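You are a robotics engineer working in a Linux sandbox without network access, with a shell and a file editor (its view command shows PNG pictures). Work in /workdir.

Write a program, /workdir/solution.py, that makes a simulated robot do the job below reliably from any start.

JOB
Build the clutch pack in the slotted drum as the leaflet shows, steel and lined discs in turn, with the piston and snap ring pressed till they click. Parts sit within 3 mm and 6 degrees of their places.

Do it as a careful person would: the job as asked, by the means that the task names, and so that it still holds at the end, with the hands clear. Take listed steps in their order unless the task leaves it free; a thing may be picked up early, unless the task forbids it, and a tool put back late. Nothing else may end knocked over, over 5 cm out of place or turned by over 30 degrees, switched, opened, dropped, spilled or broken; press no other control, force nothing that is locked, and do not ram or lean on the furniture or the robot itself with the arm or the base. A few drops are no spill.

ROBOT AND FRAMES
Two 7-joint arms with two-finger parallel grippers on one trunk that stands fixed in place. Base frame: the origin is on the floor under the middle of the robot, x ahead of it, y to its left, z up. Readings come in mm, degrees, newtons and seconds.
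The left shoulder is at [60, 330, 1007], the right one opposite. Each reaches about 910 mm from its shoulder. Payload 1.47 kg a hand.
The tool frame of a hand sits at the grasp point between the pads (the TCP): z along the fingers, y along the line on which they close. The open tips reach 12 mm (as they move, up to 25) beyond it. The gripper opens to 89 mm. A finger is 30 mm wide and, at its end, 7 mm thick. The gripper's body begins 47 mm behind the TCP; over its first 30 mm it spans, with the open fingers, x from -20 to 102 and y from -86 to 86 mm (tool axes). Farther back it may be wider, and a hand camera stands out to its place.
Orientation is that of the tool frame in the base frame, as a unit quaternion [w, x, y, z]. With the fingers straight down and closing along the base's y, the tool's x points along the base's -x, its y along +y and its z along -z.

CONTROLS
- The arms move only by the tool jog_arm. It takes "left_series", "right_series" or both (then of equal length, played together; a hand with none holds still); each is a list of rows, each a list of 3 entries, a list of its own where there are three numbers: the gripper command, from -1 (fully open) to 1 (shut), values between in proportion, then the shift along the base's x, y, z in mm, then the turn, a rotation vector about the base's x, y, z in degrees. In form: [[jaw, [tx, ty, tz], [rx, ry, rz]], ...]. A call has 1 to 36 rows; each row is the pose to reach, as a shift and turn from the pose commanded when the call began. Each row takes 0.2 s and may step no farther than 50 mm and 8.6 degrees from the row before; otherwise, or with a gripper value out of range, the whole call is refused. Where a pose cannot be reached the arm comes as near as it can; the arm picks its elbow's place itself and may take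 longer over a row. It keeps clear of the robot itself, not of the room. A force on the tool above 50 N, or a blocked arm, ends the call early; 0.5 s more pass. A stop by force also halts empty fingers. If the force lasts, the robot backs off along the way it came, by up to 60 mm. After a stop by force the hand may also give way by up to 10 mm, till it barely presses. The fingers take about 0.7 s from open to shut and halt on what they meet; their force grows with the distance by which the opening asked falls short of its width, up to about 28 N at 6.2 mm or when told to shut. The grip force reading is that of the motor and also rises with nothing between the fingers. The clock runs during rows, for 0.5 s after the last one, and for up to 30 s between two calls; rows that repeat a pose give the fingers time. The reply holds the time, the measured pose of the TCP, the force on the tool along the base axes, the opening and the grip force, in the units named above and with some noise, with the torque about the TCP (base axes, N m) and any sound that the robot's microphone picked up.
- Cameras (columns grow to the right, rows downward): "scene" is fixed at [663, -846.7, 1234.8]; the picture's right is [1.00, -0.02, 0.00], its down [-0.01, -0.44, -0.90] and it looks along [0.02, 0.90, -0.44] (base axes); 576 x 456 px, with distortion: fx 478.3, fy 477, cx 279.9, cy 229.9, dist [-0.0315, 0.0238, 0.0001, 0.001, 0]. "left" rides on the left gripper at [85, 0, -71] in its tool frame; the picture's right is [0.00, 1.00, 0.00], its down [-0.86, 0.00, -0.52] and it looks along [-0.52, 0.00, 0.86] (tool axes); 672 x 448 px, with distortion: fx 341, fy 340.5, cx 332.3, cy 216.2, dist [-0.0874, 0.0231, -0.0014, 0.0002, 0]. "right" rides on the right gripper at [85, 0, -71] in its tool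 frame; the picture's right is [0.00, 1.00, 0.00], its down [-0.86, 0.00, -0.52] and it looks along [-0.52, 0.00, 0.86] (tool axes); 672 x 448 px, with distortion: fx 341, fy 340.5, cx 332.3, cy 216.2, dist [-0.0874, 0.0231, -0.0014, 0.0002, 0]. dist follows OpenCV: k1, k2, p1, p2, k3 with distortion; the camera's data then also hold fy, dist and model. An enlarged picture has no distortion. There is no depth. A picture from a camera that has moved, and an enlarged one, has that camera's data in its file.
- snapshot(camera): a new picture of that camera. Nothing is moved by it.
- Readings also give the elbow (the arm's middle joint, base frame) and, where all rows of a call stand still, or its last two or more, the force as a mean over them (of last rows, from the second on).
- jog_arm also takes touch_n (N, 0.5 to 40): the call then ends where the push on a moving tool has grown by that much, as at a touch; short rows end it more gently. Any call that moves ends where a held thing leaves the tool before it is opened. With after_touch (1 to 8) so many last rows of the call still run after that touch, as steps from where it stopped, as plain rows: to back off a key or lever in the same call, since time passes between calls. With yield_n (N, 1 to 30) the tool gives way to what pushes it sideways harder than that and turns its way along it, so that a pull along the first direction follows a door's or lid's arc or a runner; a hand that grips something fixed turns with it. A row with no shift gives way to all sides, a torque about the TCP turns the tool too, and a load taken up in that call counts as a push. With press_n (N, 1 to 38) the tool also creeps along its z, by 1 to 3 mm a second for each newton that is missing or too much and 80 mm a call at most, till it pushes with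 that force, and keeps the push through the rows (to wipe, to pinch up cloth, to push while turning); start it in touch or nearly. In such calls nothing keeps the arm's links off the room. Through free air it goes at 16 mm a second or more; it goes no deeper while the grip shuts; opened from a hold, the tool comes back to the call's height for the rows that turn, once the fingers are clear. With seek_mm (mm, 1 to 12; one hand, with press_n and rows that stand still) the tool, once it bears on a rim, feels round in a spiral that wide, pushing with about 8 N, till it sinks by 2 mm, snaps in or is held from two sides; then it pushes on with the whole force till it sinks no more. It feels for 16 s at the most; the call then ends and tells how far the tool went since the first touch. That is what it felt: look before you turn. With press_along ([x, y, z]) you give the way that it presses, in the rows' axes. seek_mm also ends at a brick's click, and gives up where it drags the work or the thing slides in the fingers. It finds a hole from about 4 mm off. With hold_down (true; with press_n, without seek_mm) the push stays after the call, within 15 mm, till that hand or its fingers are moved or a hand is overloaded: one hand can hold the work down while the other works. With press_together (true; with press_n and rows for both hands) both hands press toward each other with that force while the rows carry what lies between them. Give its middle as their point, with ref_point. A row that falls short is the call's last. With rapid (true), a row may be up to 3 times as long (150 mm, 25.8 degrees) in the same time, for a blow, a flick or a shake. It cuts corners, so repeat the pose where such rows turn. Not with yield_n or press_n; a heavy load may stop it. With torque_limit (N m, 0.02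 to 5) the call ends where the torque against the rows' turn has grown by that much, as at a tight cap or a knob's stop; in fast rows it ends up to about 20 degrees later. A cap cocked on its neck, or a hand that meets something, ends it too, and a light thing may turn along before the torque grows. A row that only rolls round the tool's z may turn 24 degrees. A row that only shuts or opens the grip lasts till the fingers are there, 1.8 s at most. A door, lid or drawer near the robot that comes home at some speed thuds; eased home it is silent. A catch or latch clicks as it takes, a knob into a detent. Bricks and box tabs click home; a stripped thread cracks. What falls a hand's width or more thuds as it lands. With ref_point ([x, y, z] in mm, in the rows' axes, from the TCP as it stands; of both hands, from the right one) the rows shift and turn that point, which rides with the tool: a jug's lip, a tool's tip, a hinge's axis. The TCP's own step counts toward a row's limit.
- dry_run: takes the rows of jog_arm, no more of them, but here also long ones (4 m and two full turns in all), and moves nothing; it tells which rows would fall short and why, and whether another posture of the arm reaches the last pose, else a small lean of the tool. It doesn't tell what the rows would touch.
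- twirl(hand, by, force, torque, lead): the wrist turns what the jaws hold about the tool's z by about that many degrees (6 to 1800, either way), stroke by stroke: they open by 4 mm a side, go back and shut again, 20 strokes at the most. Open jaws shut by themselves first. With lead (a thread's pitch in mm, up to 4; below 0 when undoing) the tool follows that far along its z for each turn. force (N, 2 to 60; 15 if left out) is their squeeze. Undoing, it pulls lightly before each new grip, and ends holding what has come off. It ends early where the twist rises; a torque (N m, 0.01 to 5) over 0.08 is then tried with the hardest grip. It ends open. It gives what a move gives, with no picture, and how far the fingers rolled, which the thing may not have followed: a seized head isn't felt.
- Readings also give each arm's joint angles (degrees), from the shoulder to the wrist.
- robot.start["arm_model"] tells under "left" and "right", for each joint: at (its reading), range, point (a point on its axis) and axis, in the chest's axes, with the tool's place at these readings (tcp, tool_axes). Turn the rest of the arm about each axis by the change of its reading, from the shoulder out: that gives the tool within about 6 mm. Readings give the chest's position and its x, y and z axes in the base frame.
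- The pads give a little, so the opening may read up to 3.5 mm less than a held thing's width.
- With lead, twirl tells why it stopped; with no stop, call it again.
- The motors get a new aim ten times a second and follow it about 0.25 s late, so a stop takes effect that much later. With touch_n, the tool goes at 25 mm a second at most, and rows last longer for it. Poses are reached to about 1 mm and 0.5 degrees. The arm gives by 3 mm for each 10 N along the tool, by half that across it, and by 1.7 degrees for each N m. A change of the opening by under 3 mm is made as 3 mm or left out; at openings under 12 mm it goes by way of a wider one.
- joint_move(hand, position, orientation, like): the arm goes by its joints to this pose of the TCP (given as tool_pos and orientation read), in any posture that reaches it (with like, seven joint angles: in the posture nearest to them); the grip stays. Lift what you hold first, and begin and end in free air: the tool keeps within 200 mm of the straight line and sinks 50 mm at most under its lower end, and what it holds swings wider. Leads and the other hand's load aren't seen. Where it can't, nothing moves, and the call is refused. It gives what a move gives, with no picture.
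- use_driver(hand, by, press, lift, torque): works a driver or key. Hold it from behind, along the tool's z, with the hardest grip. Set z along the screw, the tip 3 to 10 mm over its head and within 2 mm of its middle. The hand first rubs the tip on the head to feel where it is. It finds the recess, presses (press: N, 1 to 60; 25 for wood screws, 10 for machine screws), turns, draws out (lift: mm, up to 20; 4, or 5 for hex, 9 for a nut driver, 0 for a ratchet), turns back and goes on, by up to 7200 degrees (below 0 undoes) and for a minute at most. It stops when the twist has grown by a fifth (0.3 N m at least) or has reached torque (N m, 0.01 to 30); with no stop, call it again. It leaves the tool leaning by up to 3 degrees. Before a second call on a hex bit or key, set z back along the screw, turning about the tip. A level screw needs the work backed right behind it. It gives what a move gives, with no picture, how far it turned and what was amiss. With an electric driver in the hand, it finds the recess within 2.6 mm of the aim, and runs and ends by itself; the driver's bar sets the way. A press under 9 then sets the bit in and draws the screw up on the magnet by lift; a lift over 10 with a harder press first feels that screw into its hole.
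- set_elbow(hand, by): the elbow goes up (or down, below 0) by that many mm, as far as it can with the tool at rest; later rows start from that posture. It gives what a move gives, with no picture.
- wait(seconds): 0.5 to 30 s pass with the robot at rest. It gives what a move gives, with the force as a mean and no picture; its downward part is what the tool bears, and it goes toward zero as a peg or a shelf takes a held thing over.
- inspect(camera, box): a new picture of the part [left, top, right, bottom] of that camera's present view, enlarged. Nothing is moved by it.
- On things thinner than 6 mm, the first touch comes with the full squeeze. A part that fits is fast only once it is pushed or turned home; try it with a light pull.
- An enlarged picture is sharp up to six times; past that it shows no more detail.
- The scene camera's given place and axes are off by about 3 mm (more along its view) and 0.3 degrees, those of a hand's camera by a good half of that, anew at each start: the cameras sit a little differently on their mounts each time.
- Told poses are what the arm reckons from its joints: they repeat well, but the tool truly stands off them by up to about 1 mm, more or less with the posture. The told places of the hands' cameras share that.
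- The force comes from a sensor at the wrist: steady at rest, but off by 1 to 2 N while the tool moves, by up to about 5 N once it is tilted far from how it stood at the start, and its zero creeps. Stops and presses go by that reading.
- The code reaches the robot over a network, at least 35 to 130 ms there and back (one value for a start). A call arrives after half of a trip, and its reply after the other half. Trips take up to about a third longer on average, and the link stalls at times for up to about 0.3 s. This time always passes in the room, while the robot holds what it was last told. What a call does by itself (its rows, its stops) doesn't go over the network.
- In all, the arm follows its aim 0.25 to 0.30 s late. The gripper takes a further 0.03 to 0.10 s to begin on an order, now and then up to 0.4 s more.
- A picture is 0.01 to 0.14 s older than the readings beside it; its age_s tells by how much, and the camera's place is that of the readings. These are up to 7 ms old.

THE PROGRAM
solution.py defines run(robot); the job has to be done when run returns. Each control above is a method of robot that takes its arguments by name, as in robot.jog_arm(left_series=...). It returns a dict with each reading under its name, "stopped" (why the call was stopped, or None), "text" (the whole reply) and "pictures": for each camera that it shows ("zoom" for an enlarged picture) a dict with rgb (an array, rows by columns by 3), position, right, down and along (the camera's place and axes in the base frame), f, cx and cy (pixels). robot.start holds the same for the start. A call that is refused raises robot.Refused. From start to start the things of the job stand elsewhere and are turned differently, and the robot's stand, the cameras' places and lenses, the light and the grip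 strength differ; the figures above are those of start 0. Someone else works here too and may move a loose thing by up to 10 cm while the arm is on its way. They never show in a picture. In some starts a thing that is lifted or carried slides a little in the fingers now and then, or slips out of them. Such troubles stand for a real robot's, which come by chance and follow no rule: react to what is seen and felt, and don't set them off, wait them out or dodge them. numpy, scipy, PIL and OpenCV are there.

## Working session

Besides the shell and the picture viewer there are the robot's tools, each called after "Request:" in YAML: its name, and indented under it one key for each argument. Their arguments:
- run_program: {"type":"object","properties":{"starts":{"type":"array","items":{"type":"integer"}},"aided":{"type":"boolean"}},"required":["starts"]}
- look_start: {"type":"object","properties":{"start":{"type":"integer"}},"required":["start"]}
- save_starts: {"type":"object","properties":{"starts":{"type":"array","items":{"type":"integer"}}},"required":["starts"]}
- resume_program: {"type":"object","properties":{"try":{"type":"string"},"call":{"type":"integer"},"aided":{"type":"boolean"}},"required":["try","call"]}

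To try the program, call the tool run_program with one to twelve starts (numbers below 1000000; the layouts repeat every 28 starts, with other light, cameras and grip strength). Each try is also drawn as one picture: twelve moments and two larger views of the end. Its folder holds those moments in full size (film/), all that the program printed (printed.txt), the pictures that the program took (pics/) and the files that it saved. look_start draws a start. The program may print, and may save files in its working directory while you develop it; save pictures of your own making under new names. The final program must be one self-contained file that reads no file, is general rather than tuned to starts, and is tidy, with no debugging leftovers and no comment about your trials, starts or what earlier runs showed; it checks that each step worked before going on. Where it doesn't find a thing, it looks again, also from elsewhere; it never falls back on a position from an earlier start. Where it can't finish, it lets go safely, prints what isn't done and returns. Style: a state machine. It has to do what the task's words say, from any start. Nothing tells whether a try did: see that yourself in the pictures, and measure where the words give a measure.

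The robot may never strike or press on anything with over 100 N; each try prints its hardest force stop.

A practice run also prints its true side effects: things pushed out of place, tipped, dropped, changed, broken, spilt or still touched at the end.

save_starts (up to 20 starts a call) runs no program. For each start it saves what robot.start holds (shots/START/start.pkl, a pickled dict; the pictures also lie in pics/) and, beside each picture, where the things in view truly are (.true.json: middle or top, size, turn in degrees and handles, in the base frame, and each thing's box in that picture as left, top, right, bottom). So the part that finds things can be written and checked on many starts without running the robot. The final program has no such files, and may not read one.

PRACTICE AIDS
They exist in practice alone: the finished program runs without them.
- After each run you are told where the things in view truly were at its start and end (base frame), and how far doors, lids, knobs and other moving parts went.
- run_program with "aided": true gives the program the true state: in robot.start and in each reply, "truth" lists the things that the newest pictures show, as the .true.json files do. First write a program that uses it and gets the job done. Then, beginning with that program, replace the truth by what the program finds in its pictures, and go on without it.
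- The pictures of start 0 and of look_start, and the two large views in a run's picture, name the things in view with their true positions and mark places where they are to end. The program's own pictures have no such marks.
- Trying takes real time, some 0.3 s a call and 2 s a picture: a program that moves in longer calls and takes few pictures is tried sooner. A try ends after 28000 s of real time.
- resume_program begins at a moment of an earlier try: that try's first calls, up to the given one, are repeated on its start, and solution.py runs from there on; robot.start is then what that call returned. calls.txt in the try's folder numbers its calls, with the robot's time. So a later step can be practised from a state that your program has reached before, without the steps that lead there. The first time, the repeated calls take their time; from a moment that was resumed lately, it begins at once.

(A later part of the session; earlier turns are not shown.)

```bash
cd /workdir && cat src/60_hand.py src/70_job.py
```

```text
# ---------------------------------------------------------------------------------------------
# An arm with its gripper and camera
# ---------------------------------------------------------------------------------------------
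TOUCH = 4.0             # push that ends a guarded move
CLICK_FORCE = 42.0


class Hand:
    def __init__(self, robot, side):
        self.robot, self.side = robot, side
        self.read(robot.start)
        self.aim, self.opening = self.pose, self.width
        self.lens = robot.start["pictures"].get(side) or robot.snapshot(camera=side)["pictures"][side]
        self.mount = self.pose.inverse() @ Pose(self.lens["position"], np.column_stack(
            [self.lens[key] for key in ("right", "down", "along")]))
        self.offset = np.zeros(3)
        self.drum = None        # where this hand last found the drum
        self.home = Pose([600, 1.35 * SHOULDERS[side][1], 1030], tool_axes(0, 30))

    def read(self, reply):
        self.reply = reply
        w, x, y, z = reply[self.side + "_orientation"]
        self.pose = Pose(reply[self.side + "_tool_pos"], Rotation.from_quat([x, y, z, w]).as_matrix())
        self.force = np.array(reply[self.side + "_force"])
        self.width = reply[self.side + "_grip_width"]
        self.twisted = np.abs(reply[self.side + "_joint angles"][:5:2]).max() > 50
        self.stopped = bool(reply.get("stopped")) or "out of reach" in reply["text"]
        self.clicked = any(sound in (reply.get("heard") or "") for sound in ("snap", "click"))

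    def swing_to(self, goal):
        """Goes to a pose by the joints, ending with the elbow up and the wrist untwisted."""
        x, y, z, w = Rotation.from_matrix(goal.R).as_quat()
        self.read(self.robot.joint_move(hand=self.side, position=goal.c.tolist(),
                                        orientation=[w, x, y, z], like=[0, 0, 0, 100, 0, 70, 0]))
        self.aim = self.pose

    def play(self, poses, **options):
        jaw = float(np.clip(1 - 2 * self.opening / FULL_OPEN, -1, 1))
        rows = [[jaw, (pose.c - self.aim.c).tolist(), turn_between(self.aim.R, pose.R).tolist()]
                for pose in poses]
        self.read(self.robot.jog_arm(**{self.side + "_series": rows}, **options))
        self.stopped |= np.linalg.norm(self.pose.c - poses[-1].c) > 4 + 1.5 * np.linalg.norm(self.force)
        self.aim = self.pose if self.stopped else poses[-1]
        return not self.stopped

    def move(self, *goals, pace=45.0, **options):
        """Eases from pose to pose, at most pace mm to a row. Tells whether nothing stopped it."""
        poses, last = [], self.aim
        for goal in goals:
            shift, rotation = goal.c - last.c, turn_between(last.R, goal.R)
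            count = int(1.5 * max(np.linalg.norm(shift) / pace, np.linalg.norm(rotation) / 8)) + 1
            for share in np.arange(1, count + 1) / count:
                share = share * share * (3 - 2 * share)
                poses.append(Pose(last.c + share * shift, turn(share * rotation) @ last.R))
            last = goal
        poses.append(last)
        if not all(self.play(poses[k:k + 36], **options) for k in range(0, len(poses), 36)):
            return False
        if not options and np.linalg.norm(self.pose.c - last.c) > 1.5 > self.force[2]:
            self.aim = Pose(self.pose.c, last.R)
            self.play([last, last])
        return not self.stopped

    def set_opening(self, opening):
        self.opening = opening
        self.play([self.aim])

    def sink(self, level, step, most, unloaded):
        """Goes down to a level step by step, giving way sideways, and pushing with at most a
        force. unloaded is the force reading in free air."""
        pauses = 0
        while self.pose.c[2] > level + 0.4 and pauses < 5:
            push = self.force - unloaded
            sideways = np.linalg.norm(push[:2])
            give = unit(push[:2]) * min(0.2 + 0.15 * sideways, 0.9) * (sideways > 0.6)
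            strain = max(push[2], 0.7 * sideways) / most
            down = min(step * max(1 - strain ** 2, 0), self.pose.c[2] - level)
            pauses = pauses + 1 if strain > 0.85 else 0
            if not self.play([self.aim.shifted([*give, -down])]):
                break
        return self.pose.c[2] < level + 0.8

    def picture(self, box):
        rows, columns = self.lens["rgb"].shape[:2]
        box = np.clip(np.round(box), 0, [columns, rows] * 2).astype(int).tolist()
        return self.robot.inspect(camera=self.side, box=box)["pictures"]["zoom"]

    def look(self, point, radius, opening=None):
        """An enlarged view of what lies within a radius of a point."""
        p = (self.pose @ self.mount).local(point)
        rays = p[:2] / p[2] + np.array([[-1], [1]]) * radius / p[2]
        rays = rays * (1 + self.lens["dist"][0] * np.minimum(rays ** 2, 1))
        box = (self.lens["f"] * rays + [self.lens["cx"], self.lens["cy"]]).ravel()
        return View(self.picture(box), self.pose, opening or self.width, self.offset)

    def calibrate(self):
        """Finds where the camera sits from the open fingers in its picture."""
        picture = self.picture([140, 220, 530, 448])
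        offset, quality = camera_offset(View(picture, self.pose, self.width), self.width)
        if quality > 0.85:
            self.offset = offset
        return quality > 0.85

    def pose_to_see(self, point, distance, lean=22):
        """A pose in reach from which the camera looks down on a point."""
        direction = heading(point - SHOULDERS[self.side])
        for lean in range(lean, 60, 3):
            axes = tool_axes(direction, lean)
            pose = Pose(point - axes @ (CAMERA_PLACE + distance * CLEAR_SIGHT), axes)
            if stretch(self.side, pose.c, pose.R) < FULL_STRETCH - 10:
                break
        return pose


def press_till_click(hands, levels):
    """Pushes down step by step, always with the hand that bears least, but not past a level."""
    unloaded = {hand: hand.force for hand in hands}
    for _ in range(50 * len(hands)):
        pushes = {hand: hand.force - unloaded[hand] for hand in hands}
        hand = min(hands, key=lambda h: pushes[h][2] - 0.3 * (h.pose.c[2] - levels[h]))
        push = pushes[hand]
        if sum(pushes.values())[2] > CLICK_FORCE or hand.pose.c[2] < levels[hand]:
            break
        hand.opening = hand.width       # or the jaws would shut against the load that splays them
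        hand.play([hand.aim.shifted([*(0.25 * push[:2]), -0.8 if push[2] < 2 else -1.5])])
        if hand.clicked or hand.stopped:
            break
        for other in hands:
            other.read(hand.reply)
    return hand.clicked


# ---------------------------------------------------------------------------------------------
# The job, as a state machine: each state is a method that gives the next one
# ---------------------------------------------------------------------------------------------
MOST_TRIES = 14         # for one step of the leaflet
GOOD_FIT = 0.45


class Job:
    def __init__(self, robot):
        self.hands = {side: Hand(robot, side) for side in SHOULDERS}
        self.hand = None            # the one at work; the other is parked
        self.station = None
        self.loose = []
        self.thing = self.seat = self.grasp = self.held = self.release = None
        self.tries = self.searches = 0
        self.spurned = []           # poses of the tool in which a grasp failed

    def run(self):
        state = self.prepare
        while state is not None:
            try:
                state = state()
            except self.hands["left"].robot.Refused as refusal:
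                print(f"Refused: {refusal}")
                state = None if state in (self.give_up, self.finish) else self.give_up

    # -- Helpers ------------------------------------------------------------------------------
    @property
    def due(self):
        return LEAFLET_ORDER[len(self.station.stack)]

    @property
    def others(self):
        return [thing for thing in self.loose if thing is not self.thing]

    @property
    def safe_height(self):
        return (self.station.frame.c[2] if self.station else BENCH_HEIGHT + DRUM.rest) + HOVER

    def lifted(self, pose):
        """The pose, raised till the hand and what it holds clear everything on the bench."""
        lowest = pose.world(hand_points(round(self.hand.opening)))[:, 2].min()
        if self.held is not None:
            lowest = min(lowest, Thing(self.thing.kind, pose @ self.held).lowest())
        return pose.raised(max(self.safe_height - lowest, 0))

    def travel(self, goal):
        pace = 45 if self.held is None else 28
        if np.linalg.norm(turn_between(self.hand.aim.R, goal.R)) < 5 > apart(self.hand.aim.c, goal.c):
            return self.hand.move(goal, pace=pace)
        return self.hand.move(self.lifted(self.hand.aim), self.lifted(goal), goal, pace=pace)

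    def use(self, side):
        if self.hand is not None and (self.hand.side != side or self.hand.twisted):
            self.park()
        self.hand = self.hands[side]
        if self.station is not None:
            self.station.drum.pose = self.hand.drum

    def park(self):
        self.travel(self.hand.home)
        if self.hand.twisted:
            self.hand.swing_to(self.hand.home)
        self.hand = None

    def look_from_above(self, point, radius):
        self.hand.opening = FULL_OPEN
        self.travel(self.hand.pose_to_see(point, 200))
        return self.hand.look(point, radius)

    def find_in_hand(self, expected):
        """Sets held to the part's pose in the tool's frame, or to None. Gives the view."""
        hand, kind = self.hand, self.thing.kind
        expected = hand.pose @ expected
        view = hand.look(expected.c - 10 * UP, 62, self.grasp.meeting + 2)
        free = "xyzt" if kind is HUB and self.station.holds(expected) else "xyztw"
        thing = refine(kind, expected, [view], free=free)
        for tilt in (0, -8, 8):
            start = Pose(expected.c, turn(tilt * hand.pose.R[:, 1]) @ expected.R)
            other = refine(kind, fit(kind, start, [view], COARSE, free=free), [view], free=free)
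            thing = other if other.score > thing.score + 0.03 else thing
        there = thing.score > GOOD_FIT and np.linalg.norm(thing.pose.c - expected.c) < 12
        self.held = hand.pose.inverse() @ thing.pose if there else None
        return view

    def sits_well(self, thing):
        off = self.station.seat().inverse() @ thing.pose
        turned = thing.kind.outline[:, 7].any() and abs(wrap(off.yaw, thing.kind.period)) > 4.5
        highest = 6.0 if thing.kind in (PISTON, SNAP) else 2.2     # these still have to click
        return (np.hypot(*off.c[:2]) < 2.6 and -2.2 < off.c[2] < highest and off.tilt < 4.5
                and not turned)

    # -- States -------------------------------------------------------------------------------
    def prepare(self):
        for hand in self.hands.values():
            hand.swing_to(hand.home)
            hand.set_opening(FULL_OPEN)
            for shift in (50, -50, -100):
                if hand.calibrate():
                    break
                hand.move(hand.home.shifted([shift, 0, 30]))
        return self.survey

    def survey(self):
        """Looks over the bench with both hands; a repeated search looks from other places."""
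        views, shift = [], (0, 40, -40)[self.searches % 3]
        for side in sorted(self.hands, key=lambda s: self.hands[s] is not self.hand):
            self.use(side)
            self.hand.opening = FULL_OPEN
            for y in np.sign(SHOULDERS[side][1]) * (np.array([70, 240, 410, 580]) + shift / 2):
                axes = tool_axes(0, 30)
                self.travel(Pose([650 + shift, y, 1180] - axes @ CAMERA_PLACE, axes))
                views.append(View(self.hand.picture([110, 0, 562, 330]), self.hand.pose,
                                  self.hand.width, self.hand.offset))
            self.park()
        self.searches += 1
        if self.station is None:
            drums = find_things(views, {DRUM: 1}, BENCH_HEIGHT)
            if not drums or not self.measure_drum(drums[0], views):
                return self.survey if self.searches < 3 else self.give_up
        station = self.station
        wanted = Counter(LEAFLET_ORDER[len(station.stack):])
        self.loose = find_things(views, wanted, station.frame.c[2] + BENCH_TOP, [station.drum])
        self.loose = [thing for thing in self.loose if not station.holds(thing.pose)]
        return self.choose

    def measure_drum(self, drum, views):
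        for side in self.hands:
            self.use(side)
            close = [self.look_from_above(drum.pose.c, 66)]
            self.travel(self.hand.pose_to_see(drum.pose.c, 140, lean=10))
            close.append(self.hand.look(drum.pose.c, 62))
            drum = locate(DRUM, drum.pose, close)
            if drum.score < GOOD_FIT:
                return False
            drum.pose = drum.pose.spun(-60 * round((drum.pose.yaw + 90) / 60))
            self.hand.drum = drum.pose
            self.park()
        middle = np.mean([hand.drum.c for hand in self.hands.values()], 0)
        self.station = Station(Pose(middle, drum.pose.R), views)
        return True

    def choose(self):
        """Picks the next part of the leaflet, or else the thing that lies on it."""
        station = self.station
        if len(station.stack) == len(LEAFLET_ORDER):
            return self.finish
        self.tries += 1
        if self.tries > MOST_TRIES:
            return self.give_up
        wanted = [thing for thing in self.loose if thing.kind is self.due]
        free = [thing for thing in self.loose
                if not any(lies_on(other, thing) for other in self.loose if other is not thing)]
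        for self.thing in sorted(set(wanted) & set(free), key=lambda t: apart(t.pose.c, station.frame.c)):
            self.seat = station.seat()
            self.grasp = plan_grasp(station, self.thing, self.seat, self.others)
            if self.grasp:
                return self.examine
        if not wanted and self.searches < 1:
            return self.survey
        for self.thing in sorted(free, key=lambda t: -t.pose.c[2]):
            if any(apart(self.thing.pose.c, t.pose.c) < 90 for t in wanted) or (
                    not wanted and self.thing.kind is HUB and self.searches == 1):
                if self.plan_aside():
                    return self.examine
        return self.survey if self.searches < 4 else self.give_up

    def plan_aside(self):
        places = self.station.free_rails(self.thing.kind, self.loose)
        for self.seat in sorted(places, key=lambda place: apart(place.c, self.thing.pose.c)):
            self.grasp = plan_grasp(self.station, self.thing, self.seat, self.others)
            if self.grasp:
                return True
        return False

    def examine(self):
        """Measures the part from above and from just over it, and settles on a grasp."""
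        self.use(self.grasp.side)
        hand, thing = self.hand, self.thing
        screens = [other for other in self.others if lies_on(other, thing)]
        views = [self.look_from_above(thing.pose.c, thing.kind.radius + 22)]
        seen = locate(thing.kind, thing.pose, views, screens)
        for _ in range(3 * (colour_share(seen, views, screens) > 0.4)):
            if seen.score < GOOD_FIT:
                break
            thing.pose = seen.pose
            self.grasp = plan_grasp(self.station, thing, self.seat, self.others, [hand.side],
                                    self.spurned)
            if self.grasp is None:
                return self.choose
            over = thing.pose.shifted(32 * thing.pose.R[:, 2]) @ self.grasp.tool
            if len(views) > 1 and np.linalg.norm(turn_between(hand.aim.R, over.R)) < 12:
                return self.take
            hand.opening = self.grasp.coming
            self.travel(over)
            views = [views[0], hand.look(thing.pose.c, thing.kind.radius + 10)]
            seen = max(refine(thing.kind, thing.pose, views, screens),
                       locate(thing.kind, thing.pose, views, screens), key=lambda t: t.score)
            seen.score = min(seen.score, 0.1 + agreement(thing.kind, seen.pose, views[1:], screens)[0])
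        self.searches = 0
        return self.survey

    def take(self):
        hand, thing, grasp = self.hand, self.thing, self.grasp
        at, out = thing.pose @ grasp.tool, thing.pose.R[:, 2]
        hand.opening = grasp.coming
        hand.move(at.shifted(18 * out))
        hand.move(at, pace=6, touch_n=TOUCH)
        short = (hand.pose.c - at.c) @ out
        if hand.stopped and short > 0:
            hand.move(hand.aim.shifted(0.8 * out))
        if short < 2:
            hand.set_opening(grasp.holding)
            gripped = hand.pose.inverse() @ thing.pose
            if hand.move(hand.aim.shifted(10 * out), hand.aim.raised(28), pace=10):
                self.find_in_hand(gripped)
            if self.held is not None:
                return self.carry
            hand.move(at.shifted(5 * out), touch_n=TOUCH)
            hand.set_opening(grasp.coming)
        hand.move(hand.aim.shifted(25 * out))
        self.spurned.append(at)
        return self.examine if len(self.spurned) % 3 else self.choose

    def carry(self):
        """Brings the part over its seat and sees how it lies in the fingers there."""
        hand, kind, station = self.hand, self.thing.kind, self.station
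        self.release = None
        for looks in range(4):
            if station.holds(self.seat):
                self.seat = station.seat()
            self.release = plan_release(station, kind, self.grasp, self.held, self.seat,
                                        self.others, self.release)[1]
            if self.release is None:
                return self.put_back
            over = self.lifted(self.release)
            if looks and np.linalg.norm(turn_between(hand.aim.R, over.R)) < 8:
                return self.lower
            self.travel(over)
            view = self.find_in_hand(self.held)
            if self.held is None:
                return self.recover
            if station.holds(self.seat):
                hand.drum = station.follow_drum([view], Thing(kind, hand.pose @ self.held))
        return self.put_back

    def lower(self):
        hand, kind, release = self.hand, self.thing.kind, self.release
        level = release.c[2]
        hand.move(self.lifted(release), pace=10)
        if not self.station.holds(self.seat):
            hand.move(release, pace=6, touch_n=TOUCH)
            return self.let_go
        entry = max(self.station.drum.pose.c[2] + 1 - Thing(kind, release @ self.held).lowest(), 0)
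        hand.move(release.raised(entry), pace=6, touch_n=TOUCH)
        unloaded = hand.force
        most = 2.5 if kind is not HUB else 5.0
        if hand.sink(max(level + entry - 8, level), 0.8, most, unloaded):
            hand.sink(level, 2.0, most, unloaded)
        if kind is HUB:
            self.mesh()
        if hand.pose.c[2] - level > (3 if kind is HUB else max(entry - 3.5, 2)):
            self.tries += 1
            hand.move(self.lifted(hand.aim), pace=10)
            return self.carry if self.tries <= MOST_TRIES else self.put_back
        return self.let_go

    def mesh(self):
        """Rocks the hub to and fro, with a light push, till its splines pass the discs' teeth."""
        hand = self.hand
        for swing in (3, 5, 7, 9):
            if hand.pose.c[2] - self.release.c[2] < 1.5:
                break
            axis = Pose(self.release.world(self.held.c))
            level = self.release.raised(hand.aim.c[2] - self.release.c[2])
            hand.play([axis.spun(swing * sin(phase)) @ axis.inverse() @ level
                       for phase in range(0, 721, 45)], press_n=7, press_along=[0, 0, -1])

    def let_go(self):
        hand = self.hand
        hand.set_opening(self.grasp.leaving)
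        self.held = None
        hand.move(self.lifted(hand.aim), pace=12)
        if self.station.holds(self.seat):
            return self.check
        self.thing.pose, self.searches = self.seat, 0
        return self.choose

    def see_in_drum(self):
        """The due part as it lies in the drum, or None."""
        hand, kind, station = self.hand, self.due, self.station
        seat = station.seat()
        hand.set_opening(FULL_OPEN)
        views = [hand.look(seat.c, 58), self.look_from_above(seat.c, 60)]
        hand.drum = station.follow_drum(views, Thing(kind, seat))
        seat = station.seat()
        screens = [station.drum, *[thing for thing in station.contents() if thing.kind is HUB]]
        thing = refine(kind, fit(kind, seat, views, COARSE[1:], screens), views, screens)
        if thing.score < 0.6 or not self.sits_well(thing):
            thing = max([thing] + [locate(kind, seat.raised(rise), views, screens) for rise in (0, 15, 30)],
                        key=lambda t: t.score)
        return thing if thing.score > 0.35 and colour_share(thing, views, screens) > 0.4 else None

    def check(self):
        thing = self.see_in_drum()
        self.loose = self.others
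        if thing is None:
            self.searches = 0
            return self.survey
        if not self.sits_well(thing):
            self.loose.append(thing)
            return self.choose
        return self.press if thing.kind in (PISTON, SNAP) else self.step_done

    def press(self):
        """Presses the piston or the snap ring home."""
        station, levels = self.station, {}
        poses = plan_piston_press(station) if self.due is PISTON else plan_ring_press(station)
        planned_for = station.drum.pose
        if self.hand.side not in poses:
            self.park()
        for side in sorted(poses, key=lambda s: self.hands[s] is not self.hand):
            self.hand = hand = self.hands[side]
            at = hand.drum @ planned_for.inverse() @ poses[side]
            hand.opening = ASTRIDE if self.due is PISTON else 0
            self.travel(self.lifted(at))
            hand.move(at.raised(4), pace=6, touch_n=TOUCH)
            levels[hand] = at.c[2] - 4.5
        clicked = press_till_click(list(levels), levels)
        for hand in levels:
            hand.move(hand.pose.raised(3), pace=4)
        for self.hand in levels:
            self.park()
        self.tries += 1
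        if clicked:
            return self.step_done
        return self.recover if self.tries <= MOST_TRIES else self.give_up

    def step_done(self):
        print(f"Step {len(self.station.stack) + 1}: the {self.due.name} is in.")
        self.station.stack.append(Thing(self.due, self.station.drum.pose.inverse() @ self.station.seat()))
        self.tries = self.searches = 0
        self.spurned = []
        return self.choose

    def put_back(self):
        """Sets down a part that can't go in as it is held, to take it anew."""
        kind, station = self.thing.kind, self.station
        places = station.free_rails(kind, self.others)
        places.sort(key=lambda place: apart(place.c, self.thing.pose.c))
        for self.seat in [*places, self.thing.pose]:
            self.release = plan_release(station, kind, self.grasp, self.held, self.seat,
                                        self.others)[1]
            if self.release is not None and not station.holds(self.seat):
                break
        else:
            self.release = self.thing.pose @ self.grasp.tool
        self.travel(self.lifted(self.release))
        self.hand.move(self.release, pace=6, touch_n=TOUCH)
        return self.let_go

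    def recover(self):
        """The part has got away: it may lie in the drum or anywhere on the bench."""
        self.use(self.grasp.side)
        self.seat = self.station.seat()
        self.travel(self.hand.pose_to_see(self.seat.c, 160))
        return self.check

    def give_up(self):
        if self.held is not None:
            self.hand.move(self.hand.aim.raised(-100), pace=6, touch_n=TOUCH)
            self.hand.set_opening(self.grasp.leaving)
            self.held = None
        done = len(self.station.stack) if self.station else 0
        print("Not done: " + ", ".join(kind.name for kind in LEAFLET_ORDER[done:]) + ".")
        return self.finish

    def finish(self):
        if self.hand is not None:
            self.park()


def run(robot):
    Job(robot).run()
```

```bash
cd /workdir && cat dev/debug.py dev/build.sh dev/resume.py dev/off.py dev/ed.py dev/show.sh dev/t12.py; ls runs | tail -20; ls shots
```

```text
# ======== development layer ========
import builtins, pickle, time, traceback
_log = open('log.txt', 'w', buffering=1)
def log(*a): builtins.print(*a, file=_log)
def print(*a): log('PRINT', *a); (builtins.print(*a) if not str(a[0]).startswith('Step') else None)
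np.set_printoptions(precision=1, suppress=True, linewidth=170)
NAMES = {'apply piston': PISTON, 'return spring pack': SPRING, 'needle thrust race': RACE, 'lugged steel disc': STEEL, 'lined disc': LINED, 'thick backing disc': BACKING, 'splined hub': HUB, 'snap ring': SNAP, 'slotted drum': DRUM}
DBG = {'truth': [], 'n': 0, 't': 0, 'views': [], 'pics': 0}
class Spy:
    def __init__(s, r): s.r = r; s.start = r.start; s.Refused = r.Refused
    def __getattr__(s, name):
        def call(**kw):
            rep = getattr(s.r, name)(**kw); DBG['n'] += 1; DBG['last'] = rep; DBG['t'] = rep.get('time', DBG['t'])
            if rep.get('truth') is not None and rep.get('pictures'): DBG['truth'] = rep['truth']
            if name == 'jog_arm':
                h = 'left' if 'left_series' in kw else 'right'
                extra = {k[:14]: str(v)[-170:] for k, v in rep.items() if not k.startswith(('left', 'right', 'chest', 'stopped in')) and k not in ('text', 'pictures', 'truth', 'time') and v is not None}
                opts = {k: v for k, v in kw.items() if 'series' not in k and k != 'press_along'}
                if 'stopped' in extra: extra['stopped'] = 'touch' if 'as much as was asked' in rep['stopped'] else rep['stopped'][8:200]
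                f = np.array(rep[h + '_force']); quiet = np.linalg.norm(f - DBG.get('f', 0)) < 0.7 and abs(rep[h + '_grip_width'] - DBG.get('w', 0)) < 1
                if extra or (opts or len(kw[h + '_series']) == 1) and not quiet:
                    DBG['f'], DBG['w'] = f, rep[h + '_grip_width']
                    log(f"   #{DBG['n']} {h[0]}", *opts, *rep[h + '_tool_pos'], 'F', *rep[h + '_force'], 'w', rep[h + '_grip_width'], 'g', rep[h + '_finger_force'], extra or '')
            return rep
        return call
def vs_truth(t):
    mid = t.pose.world([0, 0, -t.kind.height / 2])
    c = [u for u in DBG['truth'] if NAMES.get(u['name']) is t.kind]
    if not c: return ''
    u = min(c, key=lambda u: np.linalg.norm(mid - u['centre']))
    return f"TRUE {u['centre']} t{u['tilt']} y{u['yaw']:.0f} err {mid - u['centre']}"
def show(t): return 'None' if t is None else f"{t.kind.name[:6]} {t.pose.c} t{t.pose.tilt:.1f} y{t.pose.yaw:.1f} s{t.score:.2f}"
def showg(g):
    if g is None: return 'no grasp'
    return f"{g.side[0]} lean {np.degrees(np.arccos(-g.tool.R[2, 2])):.0f} depth {-g.tool.world([-15, 0, tip_reach(g.meeting)])[2]:.0f} w{g.meeting} cost {g.cost:.1f}"
import io
STATES = ('choose', 'examine', 'take', 'carry', 'lower', 'let_go', 'check', 'press', 'survey', 'put_back', 'recover')
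_states = []
def _make(name): return object.__new__(globals()[name])
class _P(pickle.Pickler):
    def persistent_id(s, o):
        if isinstance(o, Kind): return ('kind', o.name)
        if isinstance(o, Spy): return ('robot', 0)
        if isinstance(o, type) and o.__name__ in ('Pose', 'Thing', 'Grasp', 'Hand', 'Station', 'Job'): return ('cls', o.__name__)
        if isinstance(o, dict) and 'left_tool_pos' in o: return ('zeros', 1)
        if isinstance(o, np.ndarray) and o.size > 1e5: return ('zeros', o.shape)
def dump_state(job):
    f = io.BytesIO(); _P(f).dump(job.__dict__); return f.getvalue()
def load_state(data, robot):
    class U(pickle.Unpickler):
        def persistent_load(s, p):
            return {'kind': lambda n: [k for k in NAMES.values() if k.name == n][0], 'robot': lambda n: robot, 'cls': lambda n: globals()[n], 'zeros': lambda n: np.zeros(n, np.uint8)}[p[0]](p[1])
    return U(io.BytesIO(data)).load()
RESUME = None
def _wrap(name):
    f = getattr(Job, name)
    def g(self, *a):
        state = name not in ('find_in_hand', 'see_in_drum', 'measure_drum')
        if state: log(f"#{DBG['n']} t={DBG['t']:.0f} {name}")
        if name in STATES: _states.append((DBG['n'], name, dump_state(self))); pickle.dump(_states, open('states.pkl', 'wb'))
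        t0 = time.process_time(); r = f(self, *a); cpu = time.process_time() - t0
        if name == 'survey' and self.station: log('   ', *[f"{t.kind.name[:4]}{self.station.frame.local(t.pose.c).round().astype(int).tolist()}t{t.pose.tilt:.0f}s{t.score:.2f}".replace(' ','') for t in self.loose])
        if name == 'prepare': log('   ', [h.offset for h in self.hands.values()])
        if name == 'measure_drum': log('    drum', r, [(h.drum.c, round(h.drum.yaw, 1)) for h in self.hands.values() if h.drum], self.station and round(self.station.frame.yaw, 2))
        if name == 'take': log('    joints', DBG['last'].get(self.hand.side + '_joint angles'))
        if name == 'examine': log('   ', show(self.thing), vs_truth(self.thing), showg(self.grasp), f'dir {heading((self.thing.pose @ self.grasp.tool).R[:, 0]):.0f}' if self.grasp else '')
        if name == 'find_in_hand':
            if self.held is None: log('    NOT HELD', vs_truth(Thing(self.thing.kind, self.hand.pose @ a[0])))
            else:
                d = self.grasp.tool @ self.held; t = Thing(self.thing.kind, self.hand.pose @ self.held)
                log('    held', d.c, turn_between(np.eye(3), d.R), f's{agreement(t.kind, t.pose, [r])[0]:.2f} tilt {t.pose.tilt:.1f} yaw {t.pose.yaw:.1f}', vs_truth(t))
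        if name == 'carry' and self.release is not None and self.held is not None: log(f"    drop {(self.release @ self.held).c[2] - self.seat.c[2]:.1f} dir {heading(self.release.R[:, 0]):.0f} to", self.release.c)
        if name == 'see_in_drum':
            log('    seen', show(r), r and (r.pose.c - self.station.seat().c), vs_truth(r or Thing(self.due, self.station.seat())))
        if name == 'press': log('    pressed', r.__name__)
        if cpu > 4: log(f'    cpu {cpu:.0f}')
        return r
    g.__name__ = name; setattr(Job, name, g)
for _n in [n for n, f in vars(Job).items() if callable(f) and n not in ('__init__', 'run', 'lifted', 'travel', 'use', 'park', 'look_from_above', 'drum_shift', 'sits_well')]: _wrap(_n)
_fd = Station.follow_drum
def _follow(self, views, part):
    a = self.drum.pose; b = _fd(self, views, part); screens = [part, *self.contents()]
    log('    drum', b.c, f'y{b.yaw:.1f}', 'moved', b.c - a.c if b is not a else 'REJECTED', 's%.2f n%d' % agreement(DRUM, b, views, screens), vs_truth(self.drum)[:36])
    return b
Station.follow_drum = _follow
_play = Hand.play
def _pl(self, poses, **o):
    r = _play(self, poses, **o); rep = DBG['last']
    d = self.pose.c - poses[-1].c
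    if not rep.get('stopped') and 'press_n' not in o and (self.stopped or np.linalg.norm(d) > 1.5 + 1.2 * np.linalg.norm(self.force)):
        log(f"    #{DBG['n']} ASTRAY", self.aim is not poses[-1], d, turn_between(poses[-1].R, self.pose.R), f'stretch {stretch(self.side, poses[-1].c, poses[-1].R):.0f}', rep[self.side + '_joint angles'], rep[self.side + '_elbow'], [l for l in rep['text'].split('\n') if not l.startswith(('left_', 'right_', 'chest', 'time', 'left joints', 'right joints'))])
    return r
Hand.play = _pl
_View = View.__init__
def _view(self, picture, tool=None, opening=FULL_OPEN, offset=np.zeros(3)):
    _View(self, picture, tool, opening, offset)
    p = {k: v for k, v in picture.items() if k != 'rgb'}
    pickle.dump((p, cv2.imencode('.jpg', self.rgb[..., ::-1], [1, 96])[1], tool.c, tool.R, opening, offset, DBG['truth']), open(f"v{DBG['n']:04d}.pkl", 'wb'))
View.__init__ = _view
def run(robot):
    t0 = time.time(); job = Job(Spy(robot))
    if RESUME:
        DBG['n'], name, data = RESUME
        old = load_state(data, job.hands['left'].robot)
        for side, h in old['hands'].items(): h.__dict__ = {**job.hands[side].__dict__, **h.__dict__}
        DBG['last'] = robot.start
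        job.__dict__.update(old); job.prepare = getattr(job, name)
    try: job.run()
    except Exception: log(traceback.format_exc()); raise
    log('real', round(time.time() - t0), 'cpu', round(time.process_time()))
#!/bin/bash
cd /workdir; cat src/*.py > solution.py
if [ "$1" != "final" ]; then cat dev/debug.py >> solution.py; [ -n "$1" ] && cat dev/$1 >> solution.py; fi
cd /tmp && python3 -m py_compile /workdir/solution.py && wc -l /workdir/solution.py
import sys,pickle,subprocess
run,call=sys.argv[1],int(sys.argv[2])
S=pickle.load(open(f'/workdir/runs/{run}/states.pkl','rb'))
c=[s for s in S if s[0]==call and (len(sys.argv)<4 or s[1]==sys.argv[3])]
extra=open('/workdir/dev/'+sys.argv[4]).read() if len(sys.argv)>4 else ''
open('/workdir/dev/_r.py','w').write(f'RESUME = {c[0]!r}\n'+extra)
subprocess.run(['bash','/workdir/dev/build.sh','_r.py']); print(c[0][:2])
import sys,glob,pickle,time,os; sys.path.insert(0,'/workdir')
from mont import mont
for _f in sorted(glob.glob('/workdir/src/*.py')): exec(compile(open(_f).read(),_f,'exec'))
np.set_printoptions(precision=2,suppress=True,linewidth=170)
def _pose(st,h):
    q=st[h+'_orientation']; return Pose(st[h+'_tool_pos'],Rotation.from_quat([q[1],q[2],q[3],q[0]]).as_matrix())
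def load_view(f,off=None):
    d=pickle.load(open(f,'rb')); st=d['state']; pic=d['pic']
    h=min(('left','right'),key=lambda h:np.linalg.norm(np.array(st[h+'_tool_pos'])-pic['position']))
    v=View(pic,_pose(st,h),st[h+'_grip_width'],np.zeros(3) if off is None else off[h]); v.hand=h; v.pic=pic; v.w=st[h+'_grip_width']; return v
NAMES={'apply piston':PISTON,'return spring pack':SPRING,'needle thrust race':RACE,'lugged steel disc':STEEL,'lined disc':LINED,'thick backing disc':BACKING,'splined hub':HUB,'snap ring':SNAP,'slotted drum':DRUM}
def draw(view,things,screens=(),gain=1.4,mask=True):
    im=np.clip(255*(view.rgb/255.)**(1/gain),0,255).astype(np.uint8).copy()
    if mask:
        e=cv2.morphologyEx(view.free,cv2.MORPH_GRADIENT,np.ones((2,2),np.uint8))>0; im[e]=(255,0,255)
    for t in things:
        p,_,tell=visible_edges(t.kind,t.pose,view,screens)
        for (u,v),k in zip(view.pixels(p),tell): cv2.circle(im,(int(u*8),int(v*8)),7,(0,255,255) if k else (0,255,0),-1,cv2.LINE_AA,3)
        u,v=view.pixels(t.pose.c); cv2.putText(im,f'{t.kind.name[:5]} {t.score:.2f}',(int(u)-30,int(v)),0,.45,(255,60,60),1)
    return im
RUNS=sorted(glob.glob('/workdir/runs/010_start*'))+['/workdir/runs/009_start8']

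def lv(run,n):
    p,j,c,R,o,off,tr=pickle.load(open(f'/workdir/runs/{run}/v{n:04d}.pkl','rb'))
    p['rgb']=cv2.imdecode(j,1)[...,::-1]; v=View(p,Pose(c,R),o,off); v.truth=tr; v.pic=p; v.w=o; return v
def save(ims,name='tmp/m.png',cols=2,h=480):
    ims=[cv2.resize(i,(int(i.shape[1]*h/i.shape[0]),h),interpolation=cv2.INTER_AREA) for i in ims]
    W=max(i.shape[1] for i in ims); ims=[np.pad(i,((0,0),(0,W-i.shape[1]),(0,0))) for i in ims]
    while len(ims)%cols: ims.append(ims[0]*0)
    cv2.imwrite(name,np.vstack([np.hstack(ims[k:k+cols]) for k in range(0,len(ims),cols)])[...,::-1])

import io
def ls(run,call,name=None):
    S=pickle.load(open(f'/workdir/runs/{run}/states.pkl','rb'))
    data=[s for s in S if s[0]==call and name in (None,s[1])][0][2]
    class U(pickle.Unpickler):
        def persistent_load(s,p): return {'kind':lambda n:[k for k in NAMES.values() if k.name==n][0],'robot':lambda n:None,'cls':lambda n:globals()[n],'zeros':lambda n:np.zeros(n,np.uint8)}[p[0]](p[1])
    j=object.__new__(Job); j.__dict__.update(U(io.BytesIO(data)).load()); return j
def edit(f,*pairs):
    f='/workdir/src/'+f if '/' not in f else f
    s=open(f).read()
    for a,b in pairs:
        assert a in s,(f,a)
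        s=s.replace(a,b)
    open(f,'w').write(s)
#!/bin/bash
# show.sh run from to
sed -n "$2,$3p" /workdir/runs/$1/log.txt | cut -c1-150 | grep -v "cpu\|choose\|step_done\|PRINT Step\|let_go\| take$\| examine$\|^    drum.*moved \[" | sed 's/ TRUE / T/; s/\.0,/,/g; s/\.0\]/]/g; s/^ *//'
exec(open('/workdir/dev/off.py').read())
O=pickle.load(open('tmp/offs.pkl','rb')); F=pickle.load(open('tmp/fits.pkl','rb'))
W=dict(Counter(LEAFLET_ORDER)); W[DRUM]=1
K={k.name:k for k in NAMES.values()}
cf='tmp/scenes.pkl'
if not os.path.exists(cf):
    S={}
    for r in RUNS:
        off={h:O[r,h] for h in('left','right')}; vs=[load_view(f,off) for f in sorted(glob.glob(r+'/sv_*.pkl'))]
        th=find_things(vs,W,750)
        for t in th:
            for rr,n,c,R in F[t.kind.name]:
                if rr==r and np.linalg.norm(c-t.pose.c)<10: t.pose=Pose(c,R)
        st=Station([t for t in th if t.kind is DRUM][0].pose,vs); print(r,st.frame.c,st.frame.yaw)
        S[r]=[(t.kind.name,t.pose.c,t.pose.R) for t in th]
    pickle.dump(S,open(cf,'wb'))
S=pickle.load(open(cf,'rb'))
for r in RUNS:
    if len(sys.argv)>1 and r.split('start')[1] not in sys.argv[1:]: continue
    th=[Thing(K[n],Pose(c,R)) for n,c,R in S[r]]; drum=[t for t in th if t.kind is DRUM][0]; th.remove(drum)
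    st=Station(drum.pose.spun(-60*round((drum.pose.yaw+90)/60)),[]); out=[]; t0=time.time()
    for kind in LEAFLET_ORDER:
        c=[t for t in th if t.kind is kind]; seat=st.seat()
        if c:
            t=c[0]; th.remove(t); up=[u for u in th if lies_on(u,t)]
            for u in up: u.pose=st.free_rails(u.kind,[x for x in th if x is not u])[0]
            g=plan_grasp(st,t,seat,th)
            if g is None: out.append(f'{kind.name[:4]} NONE {st.frame.local(t.pose.c).round()} t{t.pose.tilt:.0f}')
            else:
                c2,tool=plan_release(st,kind,g,g.tool.inverse(),seat,th); drop=(tool@g.tool.inverse()).c[2]-seat.c[2]
                d=-g.tool.world([-15,0,tip_reach(g.meeting)])[2]
                out.append(f"{kind.name[:4]}{'*' if up else ''} {g.side[0]} l{np.degrees(np.arccos(-g.tool.R[2,2])):.0f} d{d:.0f} a{heading((t.pose@g.tool).R[:,0]):.0f} h{drop:.0f} c{g.cost:.0f}")
        st.stack.append(Thing(kind,st.drum.pose.inverse()@seat))
    print(r[-7:],f'{time.time()-t0:.0f}s',*out,sep='|',flush=True)
022_start2
022_start3
023_start2
024_start3
025_start3
026_start3
027_start3
028_start3
029_start3
030_start3
031_start3
032_start3
033_start3
034_start3
035_start0
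035_start1
035_start4
035_start5
035_start6
035_start9
0
1
10
11
12
13
2
3
4
5
6
7
8
9
```

View /workdir/start0/pics/000_scene.png

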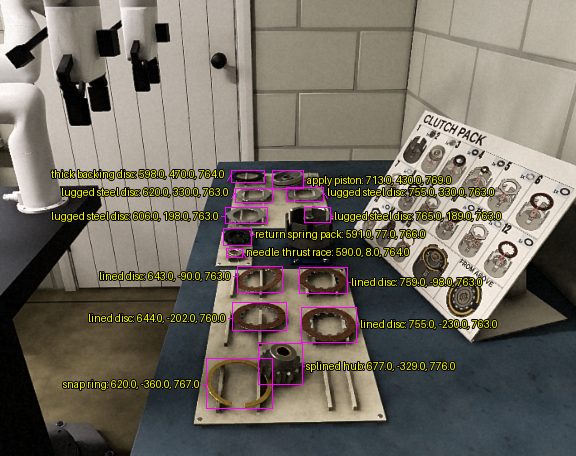

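```bash
cd /workdir && python3 - <<'E'
import cv2,numpy as np,glob
ims=[]
for s in range(14):
    f=glob.glob(f'shots/{s}/pics/*scene.png')[0]; im=cv2.imread(f); ims.append(cv2.resize(im,(432,342),interpolation=cv2.INTER_AREA))
ims+= [ims[0]*0]*2
cv2.imwrite('tmp/m.png',np.vstack([np.hstack(ims[k:k+4]) for k in range(0,16,4)]))
E
grep -n "backing\|backin" runs/035_start5/log.txt | head; tail -60 runs/035_start5/log.txt | cut -c1-170
```

```text
313:    backin [621.8 426.7 767.1] t1.3 y0.2 s0.73 TRUE [621.0, 426.0, 764.0] t0 y-60 err [0.8 0.8 1.1] l lean 12 depth 9 w40 cost 2.5 dir 10
464:PRINT Not done: backing disc, hub, snap ring.
#652 t=943 choose
#652 t=943 plan_aside
#652 t=943 examine
    hub [591.3  38.  795.4] t0.6 y0.0 s0.48 TRUE [591.0, 37.0, 778.0] t0 y-75 err [0.5 1.  0.9] r lean 0 depth 12 w38 cost 0.9 dir 30
#656 t=956 take
   #658 r touch_n 591.3 38.0 807.8 F 0.3 -1.2 -0.8 w 46.1 g 0.0 
   #659 r 591.5 37.9 808.0 F 0.4 -1.8 1.3 w 37.7 g 28.2 
    held [ 0.2  0.6 -0.3] [ 0.4 -0.1 -0.2] s0.67 tilt 0.8 yaw -0.1 TRUE [591.0, 38.0, 806.0] t0 y-75 err [0.6 1.3 0.7]
    joints None
#661 t=963 carry
    held [-0.1  0.2 -0.5] [ 0.3 -0.3 -0.2] s0.77 tilt 0.2 yaw -29.9 TRUE [754.0, -410.0, 857.0] t1 y-105 err [0.7 0.2 0.6]
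    drop 0.0 dir 0 to [ 755.3 -410.   807.9]
#663 t=970 lower
   #665 r touch_n 755.8 -409.6 808.3 F 0.9 -1.3 -4.2 w 37.7 g 27.7 
#665 t=976 let_go
   #666 r 755.8 -409.7 808.6 F 0.8 -1.4 -1.0 w 43.2 g 0.0 
#667 t=979 choose
#667 t=979 survey
    snap[-122,-421,-63]t1s0.82 hub[10,-410,-32]t1s0.65
#685 t=1007 choose
#685 t=1007 plan_aside
#685 t=1007 examine
    hub [ 754.7 -410.1  794.6] t0.4 y0.8 s0.65 TRUE [754.0, -410.0, 778.0] t0 y-104 err [0.7 0.  0.1] r lean 0 depth 12 w38 cost 0.8 dir -9
#689 t=1016 take
   #691 r touch_n 754.9 -409.7 806.3 F 0.3 -1.1 -0.6 w 46.1 g 0.1 
   #692 r 754.9 -409.8 806.3 F 0.6 -1.0 -0.4 w 37.7 g 28.3 
    held [ 0.7 -0.2  1. ] [-0.4 -0.4  0.7] s0.74 tilt 0.6 yaw 1.2 TRUE [755.0, -410.0, 807.0] t0 y-104 err [0.6 0.  0.3]
    joints None
#694 t=1022 carry
    held [1.4 0.4 1.5] [-0.1 -0.6  0.1] s0.73 tilt 0.1 yaw 49.5 TRUE [590.0, 38.0, 858.0] t1 y-55 err [1.1 1.6 0.5]
    drop 0.0 dir 40 to [590.5  37.2 805.9]
#696 t=1029 lower
   #698 r touch_n 591.1 37.3 806.6 F 0.3 -0.9 -4.2 w 37.7 g 27.5 
#698 t=1035 let_go
   #699 r 591.1 37.1 805.9 F 0.4 -0.9 -0.9 w 43.2 g 0.1 
#700 t=1039 choose
#700 t=1039 survey
    snap[-122,-421,-62]t1s0.83 hub[-154,37,-34]t3s0.47
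    cpu 7
#719 t=1068 choose
#719 t=1068 plan_aside
#719 t=1068 examine
    hub [591.2  37.4 794.7] t0.2 y-9.9 s0.47 TRUE [591.0, 37.0, 778.0] t0 y-55 err [0.2 0.5 0.2] r lean 0 depth 12 w38 cost 0.9 dir 30
#723 t=1082 take
   #725 r touch_n 591.2 36.4 806.9 F 0.1 -1.2 -0.7 w 46.1 g 0.0 
   #726 r 591.1 36.6 807.2 F 0.4 -1.2 -0.5 w 37.7 g 28.0 
    held [0.5 0.9 0.5] [ 0.2 -0.8 -0.7] s0.68 tilt 0.8 yaw -10.4 TRUE [590.0, 36.0, 806.0] t0 y-55 err [1.6 1.8 0.7]
    joints None
#728 t=1089 carry
    held [0.3 0.2 0.7] [ 0.3 -0.6  0.5] s0.75 tilt 0.4 yaw -48.6 TRUE [754.0, -410.0, 857.0] t1 y-94 err [ 0.8 -0.3  0.9]
    drop 0.0 dir -10 to [ 755.  -409.8  806.7]
#730 t=1096 lower
   #732 r touch_n 755.4 -410.1 807.1 F 0.4 -1.2 -4.3 w 37.7 g 27.7 
#732 t=1102 let_go
   #733 r 755.3 -410.2 806.5 F 0.2 -1.0 -0.8 w 43.2 g 0.0 
#734 t=1105 choose
#734 t=1105 give_up
PRINT Not done: backing disc, hub, snap ring.
#734 t=1105 finish
real 1062 cpu 145
```

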